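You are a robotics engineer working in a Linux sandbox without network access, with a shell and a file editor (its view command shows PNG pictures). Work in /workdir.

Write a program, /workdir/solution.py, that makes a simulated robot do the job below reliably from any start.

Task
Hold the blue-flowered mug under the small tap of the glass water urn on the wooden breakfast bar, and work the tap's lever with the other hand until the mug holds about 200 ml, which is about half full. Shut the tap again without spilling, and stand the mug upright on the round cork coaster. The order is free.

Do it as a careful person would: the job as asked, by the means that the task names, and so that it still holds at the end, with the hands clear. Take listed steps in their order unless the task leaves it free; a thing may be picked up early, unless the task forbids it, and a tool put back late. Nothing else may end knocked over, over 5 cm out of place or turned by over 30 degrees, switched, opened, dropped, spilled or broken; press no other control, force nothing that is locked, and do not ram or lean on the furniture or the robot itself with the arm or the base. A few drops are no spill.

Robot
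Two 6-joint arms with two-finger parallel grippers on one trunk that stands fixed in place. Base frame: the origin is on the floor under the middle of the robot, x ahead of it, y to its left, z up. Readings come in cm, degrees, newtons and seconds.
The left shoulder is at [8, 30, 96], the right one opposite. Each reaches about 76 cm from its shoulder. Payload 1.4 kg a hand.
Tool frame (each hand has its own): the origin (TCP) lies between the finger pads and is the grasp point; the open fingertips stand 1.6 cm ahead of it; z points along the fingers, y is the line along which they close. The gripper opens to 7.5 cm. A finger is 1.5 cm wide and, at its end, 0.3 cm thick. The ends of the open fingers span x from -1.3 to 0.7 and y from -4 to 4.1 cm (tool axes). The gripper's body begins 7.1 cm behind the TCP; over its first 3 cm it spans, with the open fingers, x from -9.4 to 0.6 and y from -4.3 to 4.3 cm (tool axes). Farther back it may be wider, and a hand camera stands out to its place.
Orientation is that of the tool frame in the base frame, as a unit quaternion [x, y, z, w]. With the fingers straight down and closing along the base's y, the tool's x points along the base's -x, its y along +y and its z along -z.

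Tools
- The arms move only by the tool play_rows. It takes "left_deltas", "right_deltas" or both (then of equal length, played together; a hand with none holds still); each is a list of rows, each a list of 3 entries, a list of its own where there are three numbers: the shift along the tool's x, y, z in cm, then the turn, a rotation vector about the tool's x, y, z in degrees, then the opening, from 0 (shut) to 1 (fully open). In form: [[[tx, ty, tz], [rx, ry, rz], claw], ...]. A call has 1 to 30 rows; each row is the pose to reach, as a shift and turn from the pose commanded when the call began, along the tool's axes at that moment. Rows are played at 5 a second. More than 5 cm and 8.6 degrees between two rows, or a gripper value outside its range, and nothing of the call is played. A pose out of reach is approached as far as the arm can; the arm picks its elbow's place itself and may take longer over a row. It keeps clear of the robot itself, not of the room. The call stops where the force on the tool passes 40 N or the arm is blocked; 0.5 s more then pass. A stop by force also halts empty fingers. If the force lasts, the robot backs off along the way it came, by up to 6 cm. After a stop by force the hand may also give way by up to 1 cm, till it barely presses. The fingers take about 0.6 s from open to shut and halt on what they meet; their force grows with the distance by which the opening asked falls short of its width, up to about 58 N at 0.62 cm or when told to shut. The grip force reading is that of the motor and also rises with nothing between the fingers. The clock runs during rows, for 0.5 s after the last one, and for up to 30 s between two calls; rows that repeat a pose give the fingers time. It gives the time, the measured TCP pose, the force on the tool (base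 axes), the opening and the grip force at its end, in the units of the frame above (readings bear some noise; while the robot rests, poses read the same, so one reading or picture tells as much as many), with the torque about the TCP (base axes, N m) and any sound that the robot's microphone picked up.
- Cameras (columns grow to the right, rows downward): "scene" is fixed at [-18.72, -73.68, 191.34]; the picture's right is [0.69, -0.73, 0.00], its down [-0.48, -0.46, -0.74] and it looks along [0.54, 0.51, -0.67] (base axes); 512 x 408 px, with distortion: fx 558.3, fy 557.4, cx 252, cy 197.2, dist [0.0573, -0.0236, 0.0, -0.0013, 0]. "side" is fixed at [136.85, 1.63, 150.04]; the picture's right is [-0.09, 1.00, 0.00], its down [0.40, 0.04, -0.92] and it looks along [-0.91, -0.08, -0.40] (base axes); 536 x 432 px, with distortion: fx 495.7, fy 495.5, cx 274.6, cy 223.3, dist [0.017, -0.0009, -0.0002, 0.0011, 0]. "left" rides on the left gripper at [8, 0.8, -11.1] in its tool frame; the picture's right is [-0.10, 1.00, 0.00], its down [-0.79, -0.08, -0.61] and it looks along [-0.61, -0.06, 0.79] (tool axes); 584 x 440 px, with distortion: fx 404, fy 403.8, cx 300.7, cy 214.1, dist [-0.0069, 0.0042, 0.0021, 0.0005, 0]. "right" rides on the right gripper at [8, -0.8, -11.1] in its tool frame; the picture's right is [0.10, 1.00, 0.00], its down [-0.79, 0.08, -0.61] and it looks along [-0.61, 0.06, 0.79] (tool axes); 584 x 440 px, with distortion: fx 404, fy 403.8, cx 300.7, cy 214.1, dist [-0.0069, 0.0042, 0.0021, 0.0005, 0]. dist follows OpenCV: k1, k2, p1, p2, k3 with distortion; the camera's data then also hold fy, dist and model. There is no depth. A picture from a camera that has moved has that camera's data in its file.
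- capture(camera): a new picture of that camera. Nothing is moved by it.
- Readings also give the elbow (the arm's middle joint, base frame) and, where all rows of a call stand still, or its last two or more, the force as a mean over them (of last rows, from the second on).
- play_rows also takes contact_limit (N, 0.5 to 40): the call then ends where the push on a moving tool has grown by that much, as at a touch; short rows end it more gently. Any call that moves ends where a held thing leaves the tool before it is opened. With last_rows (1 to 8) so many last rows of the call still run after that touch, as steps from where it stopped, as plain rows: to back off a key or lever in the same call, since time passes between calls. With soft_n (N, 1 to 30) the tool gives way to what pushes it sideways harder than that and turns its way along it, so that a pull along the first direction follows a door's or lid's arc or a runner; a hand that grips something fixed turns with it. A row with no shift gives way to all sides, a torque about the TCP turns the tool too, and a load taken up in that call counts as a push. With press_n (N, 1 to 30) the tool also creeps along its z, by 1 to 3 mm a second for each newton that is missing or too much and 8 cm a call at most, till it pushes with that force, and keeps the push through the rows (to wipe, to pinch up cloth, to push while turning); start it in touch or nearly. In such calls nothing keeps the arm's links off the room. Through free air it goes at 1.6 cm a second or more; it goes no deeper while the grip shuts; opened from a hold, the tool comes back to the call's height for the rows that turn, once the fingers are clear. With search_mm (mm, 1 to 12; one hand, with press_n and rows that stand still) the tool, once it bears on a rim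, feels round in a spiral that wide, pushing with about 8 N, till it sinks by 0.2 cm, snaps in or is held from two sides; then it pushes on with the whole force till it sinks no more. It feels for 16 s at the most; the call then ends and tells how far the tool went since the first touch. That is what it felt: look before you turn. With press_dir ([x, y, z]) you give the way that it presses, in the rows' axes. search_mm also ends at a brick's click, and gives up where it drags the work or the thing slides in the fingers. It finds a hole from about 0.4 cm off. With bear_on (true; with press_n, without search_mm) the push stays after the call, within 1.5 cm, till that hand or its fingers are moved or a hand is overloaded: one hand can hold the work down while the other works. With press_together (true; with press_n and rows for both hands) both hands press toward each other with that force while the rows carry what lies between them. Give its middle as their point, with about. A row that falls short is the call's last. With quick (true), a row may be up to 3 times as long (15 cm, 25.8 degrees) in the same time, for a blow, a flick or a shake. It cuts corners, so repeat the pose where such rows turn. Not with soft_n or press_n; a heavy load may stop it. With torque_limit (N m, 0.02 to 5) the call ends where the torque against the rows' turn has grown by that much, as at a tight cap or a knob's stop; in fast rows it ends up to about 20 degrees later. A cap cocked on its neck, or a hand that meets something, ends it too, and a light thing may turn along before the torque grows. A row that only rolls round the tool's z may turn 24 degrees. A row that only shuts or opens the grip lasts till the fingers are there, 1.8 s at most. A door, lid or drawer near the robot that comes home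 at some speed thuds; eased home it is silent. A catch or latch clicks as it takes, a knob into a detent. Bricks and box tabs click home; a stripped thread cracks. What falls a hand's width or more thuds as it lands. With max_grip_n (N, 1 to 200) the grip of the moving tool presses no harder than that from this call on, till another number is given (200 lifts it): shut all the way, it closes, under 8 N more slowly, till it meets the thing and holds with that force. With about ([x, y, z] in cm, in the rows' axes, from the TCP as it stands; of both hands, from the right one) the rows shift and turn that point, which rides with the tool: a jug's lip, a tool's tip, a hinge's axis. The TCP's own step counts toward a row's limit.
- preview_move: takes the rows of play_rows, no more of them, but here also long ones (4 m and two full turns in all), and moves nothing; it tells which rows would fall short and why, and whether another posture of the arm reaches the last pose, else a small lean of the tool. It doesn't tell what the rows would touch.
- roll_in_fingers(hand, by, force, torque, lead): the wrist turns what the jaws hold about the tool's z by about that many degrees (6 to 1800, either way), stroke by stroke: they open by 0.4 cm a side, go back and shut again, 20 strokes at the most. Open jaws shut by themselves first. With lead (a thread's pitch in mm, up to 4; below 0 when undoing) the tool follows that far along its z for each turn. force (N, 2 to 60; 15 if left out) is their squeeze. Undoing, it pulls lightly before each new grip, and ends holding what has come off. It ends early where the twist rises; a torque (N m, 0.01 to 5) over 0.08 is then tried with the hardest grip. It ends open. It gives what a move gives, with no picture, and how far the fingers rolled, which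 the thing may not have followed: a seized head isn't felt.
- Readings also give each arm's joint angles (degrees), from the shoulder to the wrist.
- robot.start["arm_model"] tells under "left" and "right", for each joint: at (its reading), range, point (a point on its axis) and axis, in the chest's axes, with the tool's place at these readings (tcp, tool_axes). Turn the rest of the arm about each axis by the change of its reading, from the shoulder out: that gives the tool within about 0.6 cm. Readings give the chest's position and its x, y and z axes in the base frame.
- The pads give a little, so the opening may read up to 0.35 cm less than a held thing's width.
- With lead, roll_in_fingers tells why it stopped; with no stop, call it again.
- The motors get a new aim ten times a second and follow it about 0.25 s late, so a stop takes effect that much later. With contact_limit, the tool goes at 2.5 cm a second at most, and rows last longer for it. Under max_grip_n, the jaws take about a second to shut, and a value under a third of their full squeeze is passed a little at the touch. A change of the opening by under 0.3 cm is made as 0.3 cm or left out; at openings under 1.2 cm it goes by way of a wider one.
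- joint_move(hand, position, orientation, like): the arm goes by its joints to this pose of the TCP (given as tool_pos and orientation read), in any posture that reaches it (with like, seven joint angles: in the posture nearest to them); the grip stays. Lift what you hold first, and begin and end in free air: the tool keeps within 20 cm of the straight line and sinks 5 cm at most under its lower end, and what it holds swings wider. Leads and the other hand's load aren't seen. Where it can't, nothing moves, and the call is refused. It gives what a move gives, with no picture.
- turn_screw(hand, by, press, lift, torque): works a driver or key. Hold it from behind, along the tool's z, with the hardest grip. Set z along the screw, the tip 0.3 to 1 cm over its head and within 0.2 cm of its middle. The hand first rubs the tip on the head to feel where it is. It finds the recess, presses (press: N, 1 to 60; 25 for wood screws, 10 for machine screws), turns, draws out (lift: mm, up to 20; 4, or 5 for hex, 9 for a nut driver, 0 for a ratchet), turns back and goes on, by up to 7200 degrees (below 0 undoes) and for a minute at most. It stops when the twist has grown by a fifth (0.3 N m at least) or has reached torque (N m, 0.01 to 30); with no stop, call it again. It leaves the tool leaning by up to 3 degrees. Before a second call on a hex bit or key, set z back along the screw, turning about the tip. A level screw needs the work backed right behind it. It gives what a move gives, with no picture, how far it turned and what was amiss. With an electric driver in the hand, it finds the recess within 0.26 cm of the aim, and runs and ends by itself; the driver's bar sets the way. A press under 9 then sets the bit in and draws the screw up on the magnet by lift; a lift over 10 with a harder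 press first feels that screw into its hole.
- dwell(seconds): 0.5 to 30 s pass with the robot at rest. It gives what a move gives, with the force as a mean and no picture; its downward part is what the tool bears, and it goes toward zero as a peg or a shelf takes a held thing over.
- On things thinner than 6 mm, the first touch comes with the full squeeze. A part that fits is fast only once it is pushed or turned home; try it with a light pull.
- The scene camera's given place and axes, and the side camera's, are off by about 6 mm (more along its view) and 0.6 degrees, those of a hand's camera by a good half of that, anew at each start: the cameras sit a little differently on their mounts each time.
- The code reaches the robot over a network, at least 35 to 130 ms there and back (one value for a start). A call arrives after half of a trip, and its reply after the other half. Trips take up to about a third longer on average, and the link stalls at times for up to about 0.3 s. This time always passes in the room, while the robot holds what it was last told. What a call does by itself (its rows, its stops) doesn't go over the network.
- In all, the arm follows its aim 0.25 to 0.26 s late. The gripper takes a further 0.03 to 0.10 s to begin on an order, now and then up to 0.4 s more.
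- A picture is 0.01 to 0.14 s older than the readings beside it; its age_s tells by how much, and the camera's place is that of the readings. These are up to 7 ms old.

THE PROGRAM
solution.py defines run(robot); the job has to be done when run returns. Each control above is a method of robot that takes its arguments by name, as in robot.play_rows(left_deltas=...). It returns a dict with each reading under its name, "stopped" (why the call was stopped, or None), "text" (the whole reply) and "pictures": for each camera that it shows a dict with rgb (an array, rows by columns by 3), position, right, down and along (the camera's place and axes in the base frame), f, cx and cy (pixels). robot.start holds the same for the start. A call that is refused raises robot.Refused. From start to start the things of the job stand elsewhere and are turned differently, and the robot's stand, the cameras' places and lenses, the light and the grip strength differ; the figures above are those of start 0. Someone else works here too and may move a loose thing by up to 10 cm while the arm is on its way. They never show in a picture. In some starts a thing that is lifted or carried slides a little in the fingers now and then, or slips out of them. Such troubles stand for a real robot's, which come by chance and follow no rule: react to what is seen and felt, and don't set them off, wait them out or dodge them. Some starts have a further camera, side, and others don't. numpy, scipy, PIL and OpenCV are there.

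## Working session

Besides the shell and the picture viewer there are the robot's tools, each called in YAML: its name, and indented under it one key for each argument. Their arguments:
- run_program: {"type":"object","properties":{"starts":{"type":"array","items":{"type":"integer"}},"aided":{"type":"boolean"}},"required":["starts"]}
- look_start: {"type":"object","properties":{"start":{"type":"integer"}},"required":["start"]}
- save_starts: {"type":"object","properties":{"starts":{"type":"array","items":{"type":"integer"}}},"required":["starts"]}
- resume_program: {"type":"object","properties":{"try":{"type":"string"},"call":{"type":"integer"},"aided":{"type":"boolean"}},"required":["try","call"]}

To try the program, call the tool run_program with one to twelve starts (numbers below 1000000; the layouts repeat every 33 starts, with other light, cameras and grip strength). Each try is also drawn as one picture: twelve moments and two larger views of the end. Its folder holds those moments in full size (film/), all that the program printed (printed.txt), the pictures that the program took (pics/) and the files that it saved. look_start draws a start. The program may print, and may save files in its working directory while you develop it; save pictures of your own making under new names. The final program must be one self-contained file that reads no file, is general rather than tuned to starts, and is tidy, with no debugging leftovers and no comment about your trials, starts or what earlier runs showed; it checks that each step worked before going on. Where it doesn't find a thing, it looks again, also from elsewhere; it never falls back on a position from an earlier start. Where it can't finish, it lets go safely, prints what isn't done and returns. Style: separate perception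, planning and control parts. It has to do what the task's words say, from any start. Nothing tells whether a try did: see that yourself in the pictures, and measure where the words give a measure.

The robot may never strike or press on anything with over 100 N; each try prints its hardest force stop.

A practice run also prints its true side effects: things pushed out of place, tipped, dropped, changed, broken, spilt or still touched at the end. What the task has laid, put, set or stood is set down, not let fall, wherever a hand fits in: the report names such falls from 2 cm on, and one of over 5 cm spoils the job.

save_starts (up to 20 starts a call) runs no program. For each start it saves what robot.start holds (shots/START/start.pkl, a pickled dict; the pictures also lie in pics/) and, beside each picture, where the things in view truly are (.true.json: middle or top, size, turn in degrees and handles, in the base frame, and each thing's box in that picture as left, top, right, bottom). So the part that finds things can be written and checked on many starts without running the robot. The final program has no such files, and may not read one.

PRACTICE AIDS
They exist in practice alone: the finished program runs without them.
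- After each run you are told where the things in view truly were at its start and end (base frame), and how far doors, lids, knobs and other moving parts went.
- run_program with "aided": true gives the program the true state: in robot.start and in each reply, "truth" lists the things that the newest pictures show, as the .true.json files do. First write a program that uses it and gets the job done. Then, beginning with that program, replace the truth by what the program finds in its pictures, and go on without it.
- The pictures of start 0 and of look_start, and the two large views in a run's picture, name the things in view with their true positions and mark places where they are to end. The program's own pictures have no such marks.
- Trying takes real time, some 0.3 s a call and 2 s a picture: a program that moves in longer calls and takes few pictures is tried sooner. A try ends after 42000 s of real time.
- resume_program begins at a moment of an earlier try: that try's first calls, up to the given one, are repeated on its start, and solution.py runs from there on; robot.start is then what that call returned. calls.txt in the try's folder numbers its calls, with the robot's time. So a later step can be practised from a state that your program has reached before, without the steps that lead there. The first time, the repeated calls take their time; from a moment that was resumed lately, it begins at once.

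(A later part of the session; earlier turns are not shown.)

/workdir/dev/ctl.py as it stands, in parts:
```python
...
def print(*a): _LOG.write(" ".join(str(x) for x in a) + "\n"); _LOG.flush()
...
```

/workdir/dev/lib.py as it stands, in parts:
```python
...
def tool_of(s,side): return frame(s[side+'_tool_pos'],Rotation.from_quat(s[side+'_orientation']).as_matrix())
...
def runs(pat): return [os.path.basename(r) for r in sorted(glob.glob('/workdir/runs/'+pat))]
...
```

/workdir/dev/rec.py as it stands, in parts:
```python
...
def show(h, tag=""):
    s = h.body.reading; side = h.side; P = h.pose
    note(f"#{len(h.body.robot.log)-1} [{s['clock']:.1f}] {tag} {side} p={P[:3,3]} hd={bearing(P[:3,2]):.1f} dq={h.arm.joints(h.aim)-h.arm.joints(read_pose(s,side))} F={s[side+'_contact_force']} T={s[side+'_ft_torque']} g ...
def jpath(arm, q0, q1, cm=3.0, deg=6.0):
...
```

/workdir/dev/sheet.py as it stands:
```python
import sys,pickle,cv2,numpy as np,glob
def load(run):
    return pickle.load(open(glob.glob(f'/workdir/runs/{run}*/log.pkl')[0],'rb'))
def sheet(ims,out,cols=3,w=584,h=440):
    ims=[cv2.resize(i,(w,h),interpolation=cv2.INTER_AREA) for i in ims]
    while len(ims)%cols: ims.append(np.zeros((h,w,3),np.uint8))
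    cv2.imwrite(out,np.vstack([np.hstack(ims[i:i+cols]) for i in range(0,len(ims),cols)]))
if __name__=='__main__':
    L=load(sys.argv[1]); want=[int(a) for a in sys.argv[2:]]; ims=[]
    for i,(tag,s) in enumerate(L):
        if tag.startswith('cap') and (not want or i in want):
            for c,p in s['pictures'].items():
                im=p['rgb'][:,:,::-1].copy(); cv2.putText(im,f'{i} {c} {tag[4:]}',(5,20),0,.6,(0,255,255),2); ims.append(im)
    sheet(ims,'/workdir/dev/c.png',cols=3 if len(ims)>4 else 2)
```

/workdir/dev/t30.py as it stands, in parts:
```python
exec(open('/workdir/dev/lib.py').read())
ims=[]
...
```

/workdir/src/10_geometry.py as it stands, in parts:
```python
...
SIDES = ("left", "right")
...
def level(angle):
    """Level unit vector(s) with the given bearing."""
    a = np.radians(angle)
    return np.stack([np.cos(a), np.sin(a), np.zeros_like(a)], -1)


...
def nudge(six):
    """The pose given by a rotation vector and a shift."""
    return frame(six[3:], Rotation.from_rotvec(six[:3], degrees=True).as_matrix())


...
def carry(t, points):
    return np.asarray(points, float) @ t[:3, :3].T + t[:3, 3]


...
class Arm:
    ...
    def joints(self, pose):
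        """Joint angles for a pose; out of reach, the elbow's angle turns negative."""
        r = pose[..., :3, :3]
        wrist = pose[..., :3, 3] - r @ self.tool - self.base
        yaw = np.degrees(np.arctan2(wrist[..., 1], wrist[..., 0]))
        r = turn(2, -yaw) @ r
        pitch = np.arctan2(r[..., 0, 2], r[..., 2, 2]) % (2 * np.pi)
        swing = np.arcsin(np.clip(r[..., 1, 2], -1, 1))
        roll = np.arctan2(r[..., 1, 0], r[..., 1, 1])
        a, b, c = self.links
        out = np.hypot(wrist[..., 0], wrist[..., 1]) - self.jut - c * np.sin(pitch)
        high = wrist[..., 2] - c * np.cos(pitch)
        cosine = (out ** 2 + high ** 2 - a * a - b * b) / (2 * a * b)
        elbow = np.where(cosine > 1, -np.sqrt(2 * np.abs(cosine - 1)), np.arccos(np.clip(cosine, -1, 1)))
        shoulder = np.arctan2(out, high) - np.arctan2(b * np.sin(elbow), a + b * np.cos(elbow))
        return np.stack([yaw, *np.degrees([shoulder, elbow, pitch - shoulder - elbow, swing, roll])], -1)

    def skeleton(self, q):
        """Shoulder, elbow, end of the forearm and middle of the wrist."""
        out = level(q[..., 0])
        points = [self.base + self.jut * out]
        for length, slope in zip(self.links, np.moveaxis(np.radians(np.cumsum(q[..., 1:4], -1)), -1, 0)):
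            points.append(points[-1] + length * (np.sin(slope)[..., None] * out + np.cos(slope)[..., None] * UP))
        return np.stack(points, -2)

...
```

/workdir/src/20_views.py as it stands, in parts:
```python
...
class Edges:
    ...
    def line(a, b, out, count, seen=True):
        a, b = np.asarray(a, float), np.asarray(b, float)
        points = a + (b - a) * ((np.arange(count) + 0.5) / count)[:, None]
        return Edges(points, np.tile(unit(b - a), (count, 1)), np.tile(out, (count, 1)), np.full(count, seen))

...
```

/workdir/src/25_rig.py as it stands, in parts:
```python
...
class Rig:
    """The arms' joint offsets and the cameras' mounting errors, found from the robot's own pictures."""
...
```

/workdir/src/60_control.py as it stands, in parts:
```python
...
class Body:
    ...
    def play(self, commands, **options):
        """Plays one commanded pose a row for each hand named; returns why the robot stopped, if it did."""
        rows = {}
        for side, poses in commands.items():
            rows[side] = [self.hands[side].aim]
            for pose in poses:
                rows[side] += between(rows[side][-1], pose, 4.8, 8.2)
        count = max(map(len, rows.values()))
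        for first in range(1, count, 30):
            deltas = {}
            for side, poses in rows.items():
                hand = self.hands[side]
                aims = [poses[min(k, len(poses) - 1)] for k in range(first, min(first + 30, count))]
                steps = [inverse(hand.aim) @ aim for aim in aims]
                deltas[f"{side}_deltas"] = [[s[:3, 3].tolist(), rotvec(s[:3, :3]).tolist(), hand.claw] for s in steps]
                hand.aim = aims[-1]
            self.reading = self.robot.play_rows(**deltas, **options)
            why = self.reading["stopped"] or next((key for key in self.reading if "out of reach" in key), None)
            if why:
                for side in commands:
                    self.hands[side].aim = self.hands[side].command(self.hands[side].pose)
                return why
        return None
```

View /workdir/dev/c.png

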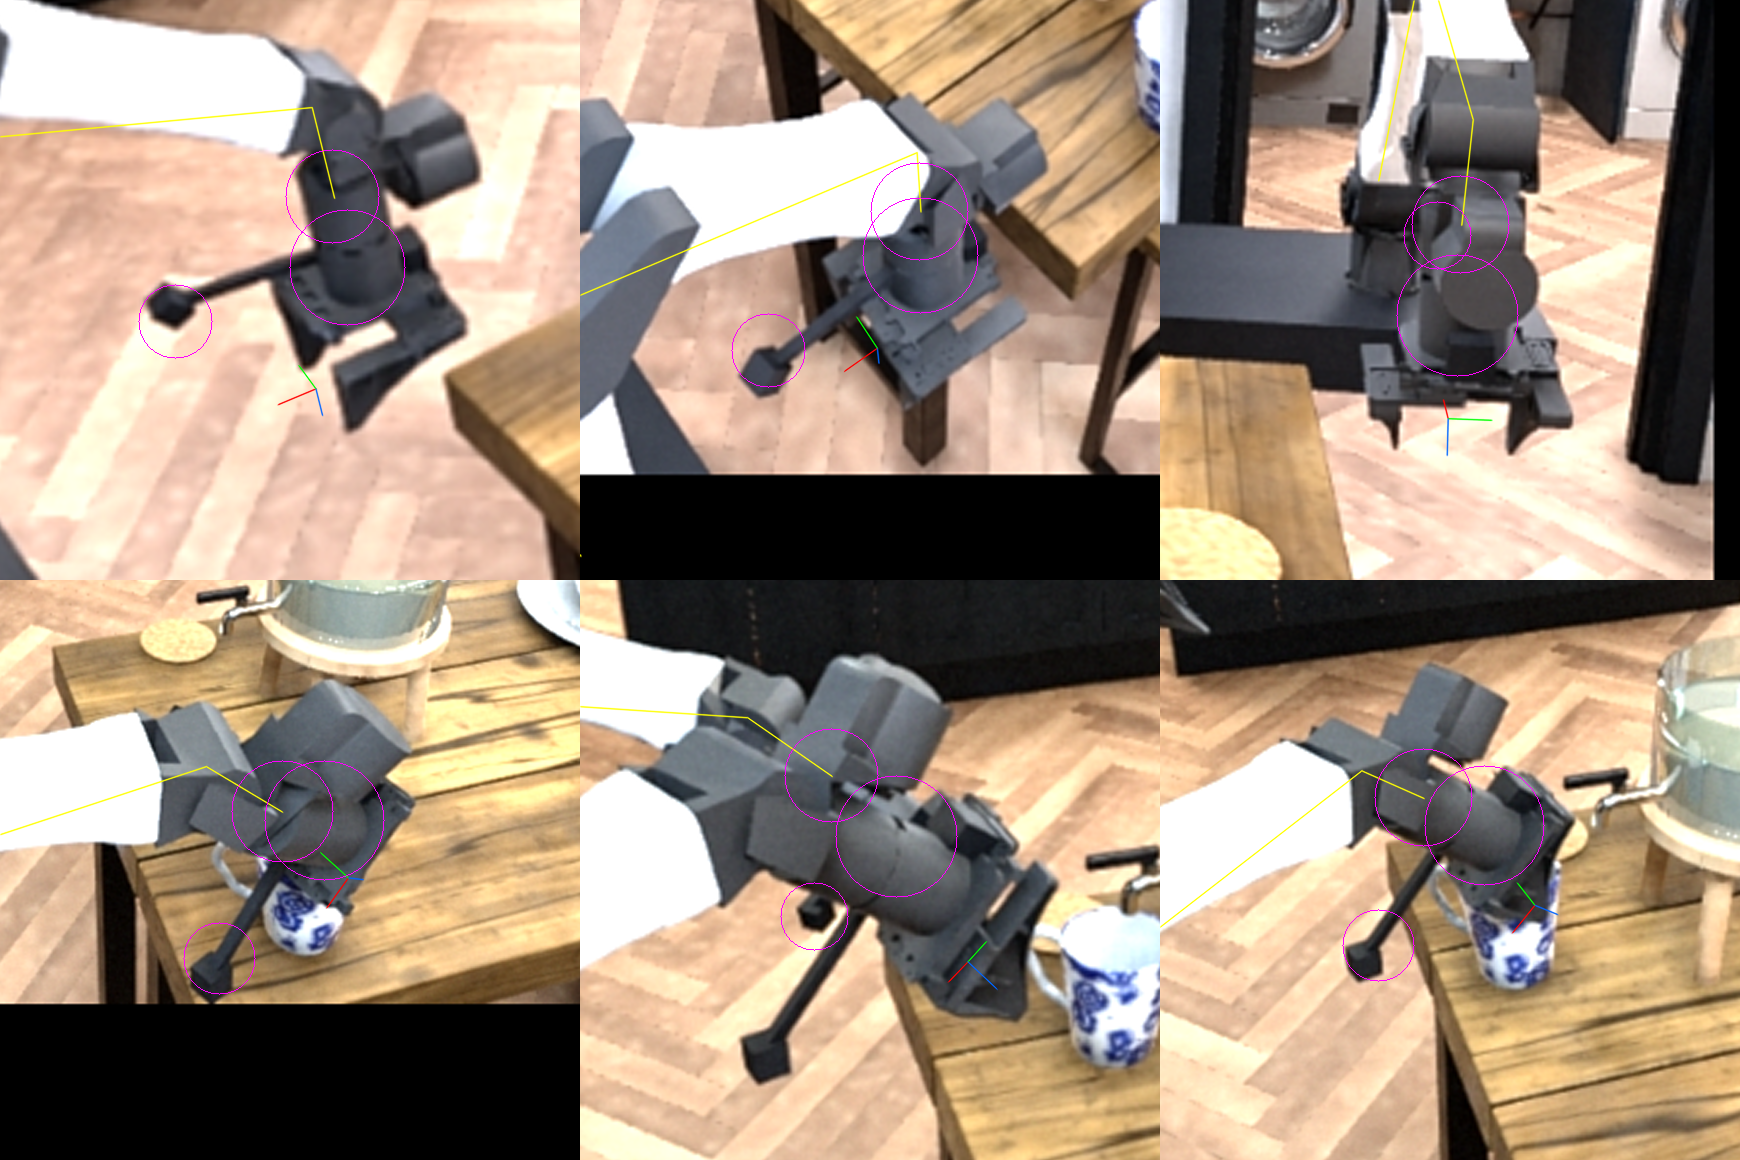

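```bash
cd /workdir; cat > dev/t31.py <<'E'
exec(open('/workdir/dev/lib.py').read())
def lagdata(name):
    L=load(name); rig=Rig(L[0][1]); out=[]
    aim={s:tool_of(L[0][1],s) for s in SIDES}; prev=L[0][1]
    for t,s in L[1:]:
        if t!='play_rows': continue
        if s['stopped'] or any('out of reach' in k for k in s): break
        for side in SIDES:
            rows=s['_kw'].get(side+'_deltas')
            if not rows: continue
            arm=rig.arms[side]; P=[aim[side]]+[aim[side]@nudge(np.r_[r[1],r[0]]) for r in rows]; aim[side]=P[-1]
            q=arm.joints(tool_of(s,side)); q0=arm.joints(tool_of(prev,side)); qc=arm.joints(P[-1]); sk=arm.skeleton(q); com=carry(P[-1],(-3,0,-10)); o=level(q[0])
            if s[side+'_grasp_force']>42: return out
            out.append(np.r_[SIDES.index(side),qc-q,q-q0,qc-arm.joints(P[max(len(P)-3,0)]),(com-sk[0])@o,(com-sk[1])@o,(com-sk[2])@o])
        prev=s
    return out
R=[np.array(lagdata(n)) for n in runs('00[5-8]_*')]; D=np.vstack(R); print(D.shape)
im=np.zeros((600,1500,3),np.uint8)
for j in range(6):
    x0,y0=500*(j%3),300*(j//3); cv2.line(im,(x0,y0+150),(x0+490,y0+150),(80,80,80)); cv2.line(im,(x0+250,y0),(x0+250,y0+295),(80,80,80))
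    for d in D:
        x=np.sign(d[13+j])*(d[19]*3.5 if j==1 else d[20]*4 if j==2 else min(abs(d[13+j]),20)*12)
        cv2.circle(im,(int(x0+250+x),int(y0+150-d[1+j]*50)),2,(0,255,255) if d[0] else (255,150,0),-1)
    ok=np.abs(D[:,13+j])>1.5; print(j,np.percentile(D[ok&(D[:,13+j]>0),1+j],[10,50,90]),np.percentile(D[ok&(D[:,13+j]<0),1+j],[10,50,90]))
cv2.imwrite('/workdir/dev/c.png',im)
for r in R[:8]:
    for s in (0,1):
        d=r[r[:,0]==s]; print(s,np.array([np.linalg.lstsq(np.c_[np.sign(d[:,13+j]),np.ones(len(d))][np.abs(d[:,13+j])>1],d[np.abs(d[:,13+j])>1,1+j],rcond=None)[0] for j in range(6)]).T.ravel())
E
python3 dev/t31.py
```

```text
(334, 22)
0 [-0.08  0.21  0.55] [-0.65 -0.3   0.13]
1 [0.   0.24 0.61] [-0.77 -0.25  0.03]
2 [-0.02  0.44  0.91] [-0.75 -0.44  0.02]
3 [-0.11  0.27  0.75] [-0.93 -0.46 -0.15]
4 [0.02 0.44 0.79] [-0.72 -0.34  0.03]
5 [-0.01  0.23  0.59] [-0.62 -0.34 -0.02]
0 [ 0.17  0.12  0.12  0.29  0.42  0.03  0.06 -0.15 -0.12 -0.29 -0.03  0.03]
1 [ 0.14  0.14  0.27  0.    0.22  0.13  0.14  0.14 -0.27  0.   -0.22 -0.13]
0 [ 0.1   0.08  0.48  0.16  0.26  0.25  0.04  0.24 -0.04 -0.04  0.02 -0.  ]
1 [-0.16  0.16 -0.29  0.32  0.21  0.23  0.03  0.09 -0.29  0.09 -0.11  0.  ]
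0 [ 0.37  0.07  0.13  0.21  0.7   0.32  0.33 -0.01 -0.13 -0.21 -0.4   0.32]
1 [ 0.14  0.04  0.07  0.    0.25  0.31  0.14  0.04 -0.07  0.   -0.25 -0.31]
0 [ 0.3   0.19  0.72  0.52  0.37  0.22 -0.12  0.01  0.18  0.08  0.25 -0.1 ]
1 [ 0.32  0.05  0.08  0.4   0.45  0.21 -0.42 -0.05  0.04 -0.45  0.29 -0.2 ]
0 [ 0.4   0.27  0.38  0.29  0.38  0.32 -0.1   0.02  0.09 -0.1  -0.    0.15]
1 [ 0.15  0.19  0.35  0.43  0.39  0.33  0.01 -0.08  0.14 -0.14  0.01 -0.  ]
0 [ 0.27  0.08  0.3   0.61  0.3   0.42  0.18  0.1  -0.07  0.12 -0.11  0.05]
1 [ 0.45  0.21 -0.    0.29  0.49  0.35 -0.15 -0.02 -0.16 -0.29  0.05 -0.09]
0 [ 0.64  0.24  0.39  0.18  0.67  0.51  0.57  0.27 -0.39  0.29 -0.5   0.26]
1 [ 0.44  0.25  0.34  0.14  0.63  0.25 -0.14  0.13 -0.34 -0.14  0.05 -0.25]
0 [ 0.35  0.08  0.71  0.19  0.42  0.34 -0.06  0.11  0.16 -0.09  0.02  0.03]
1 [ 0.22  0.13  0.47  0.3   0.3   0.24 -0.05  0.    0.09 -0.02 -0.06 -0.1 ]
```

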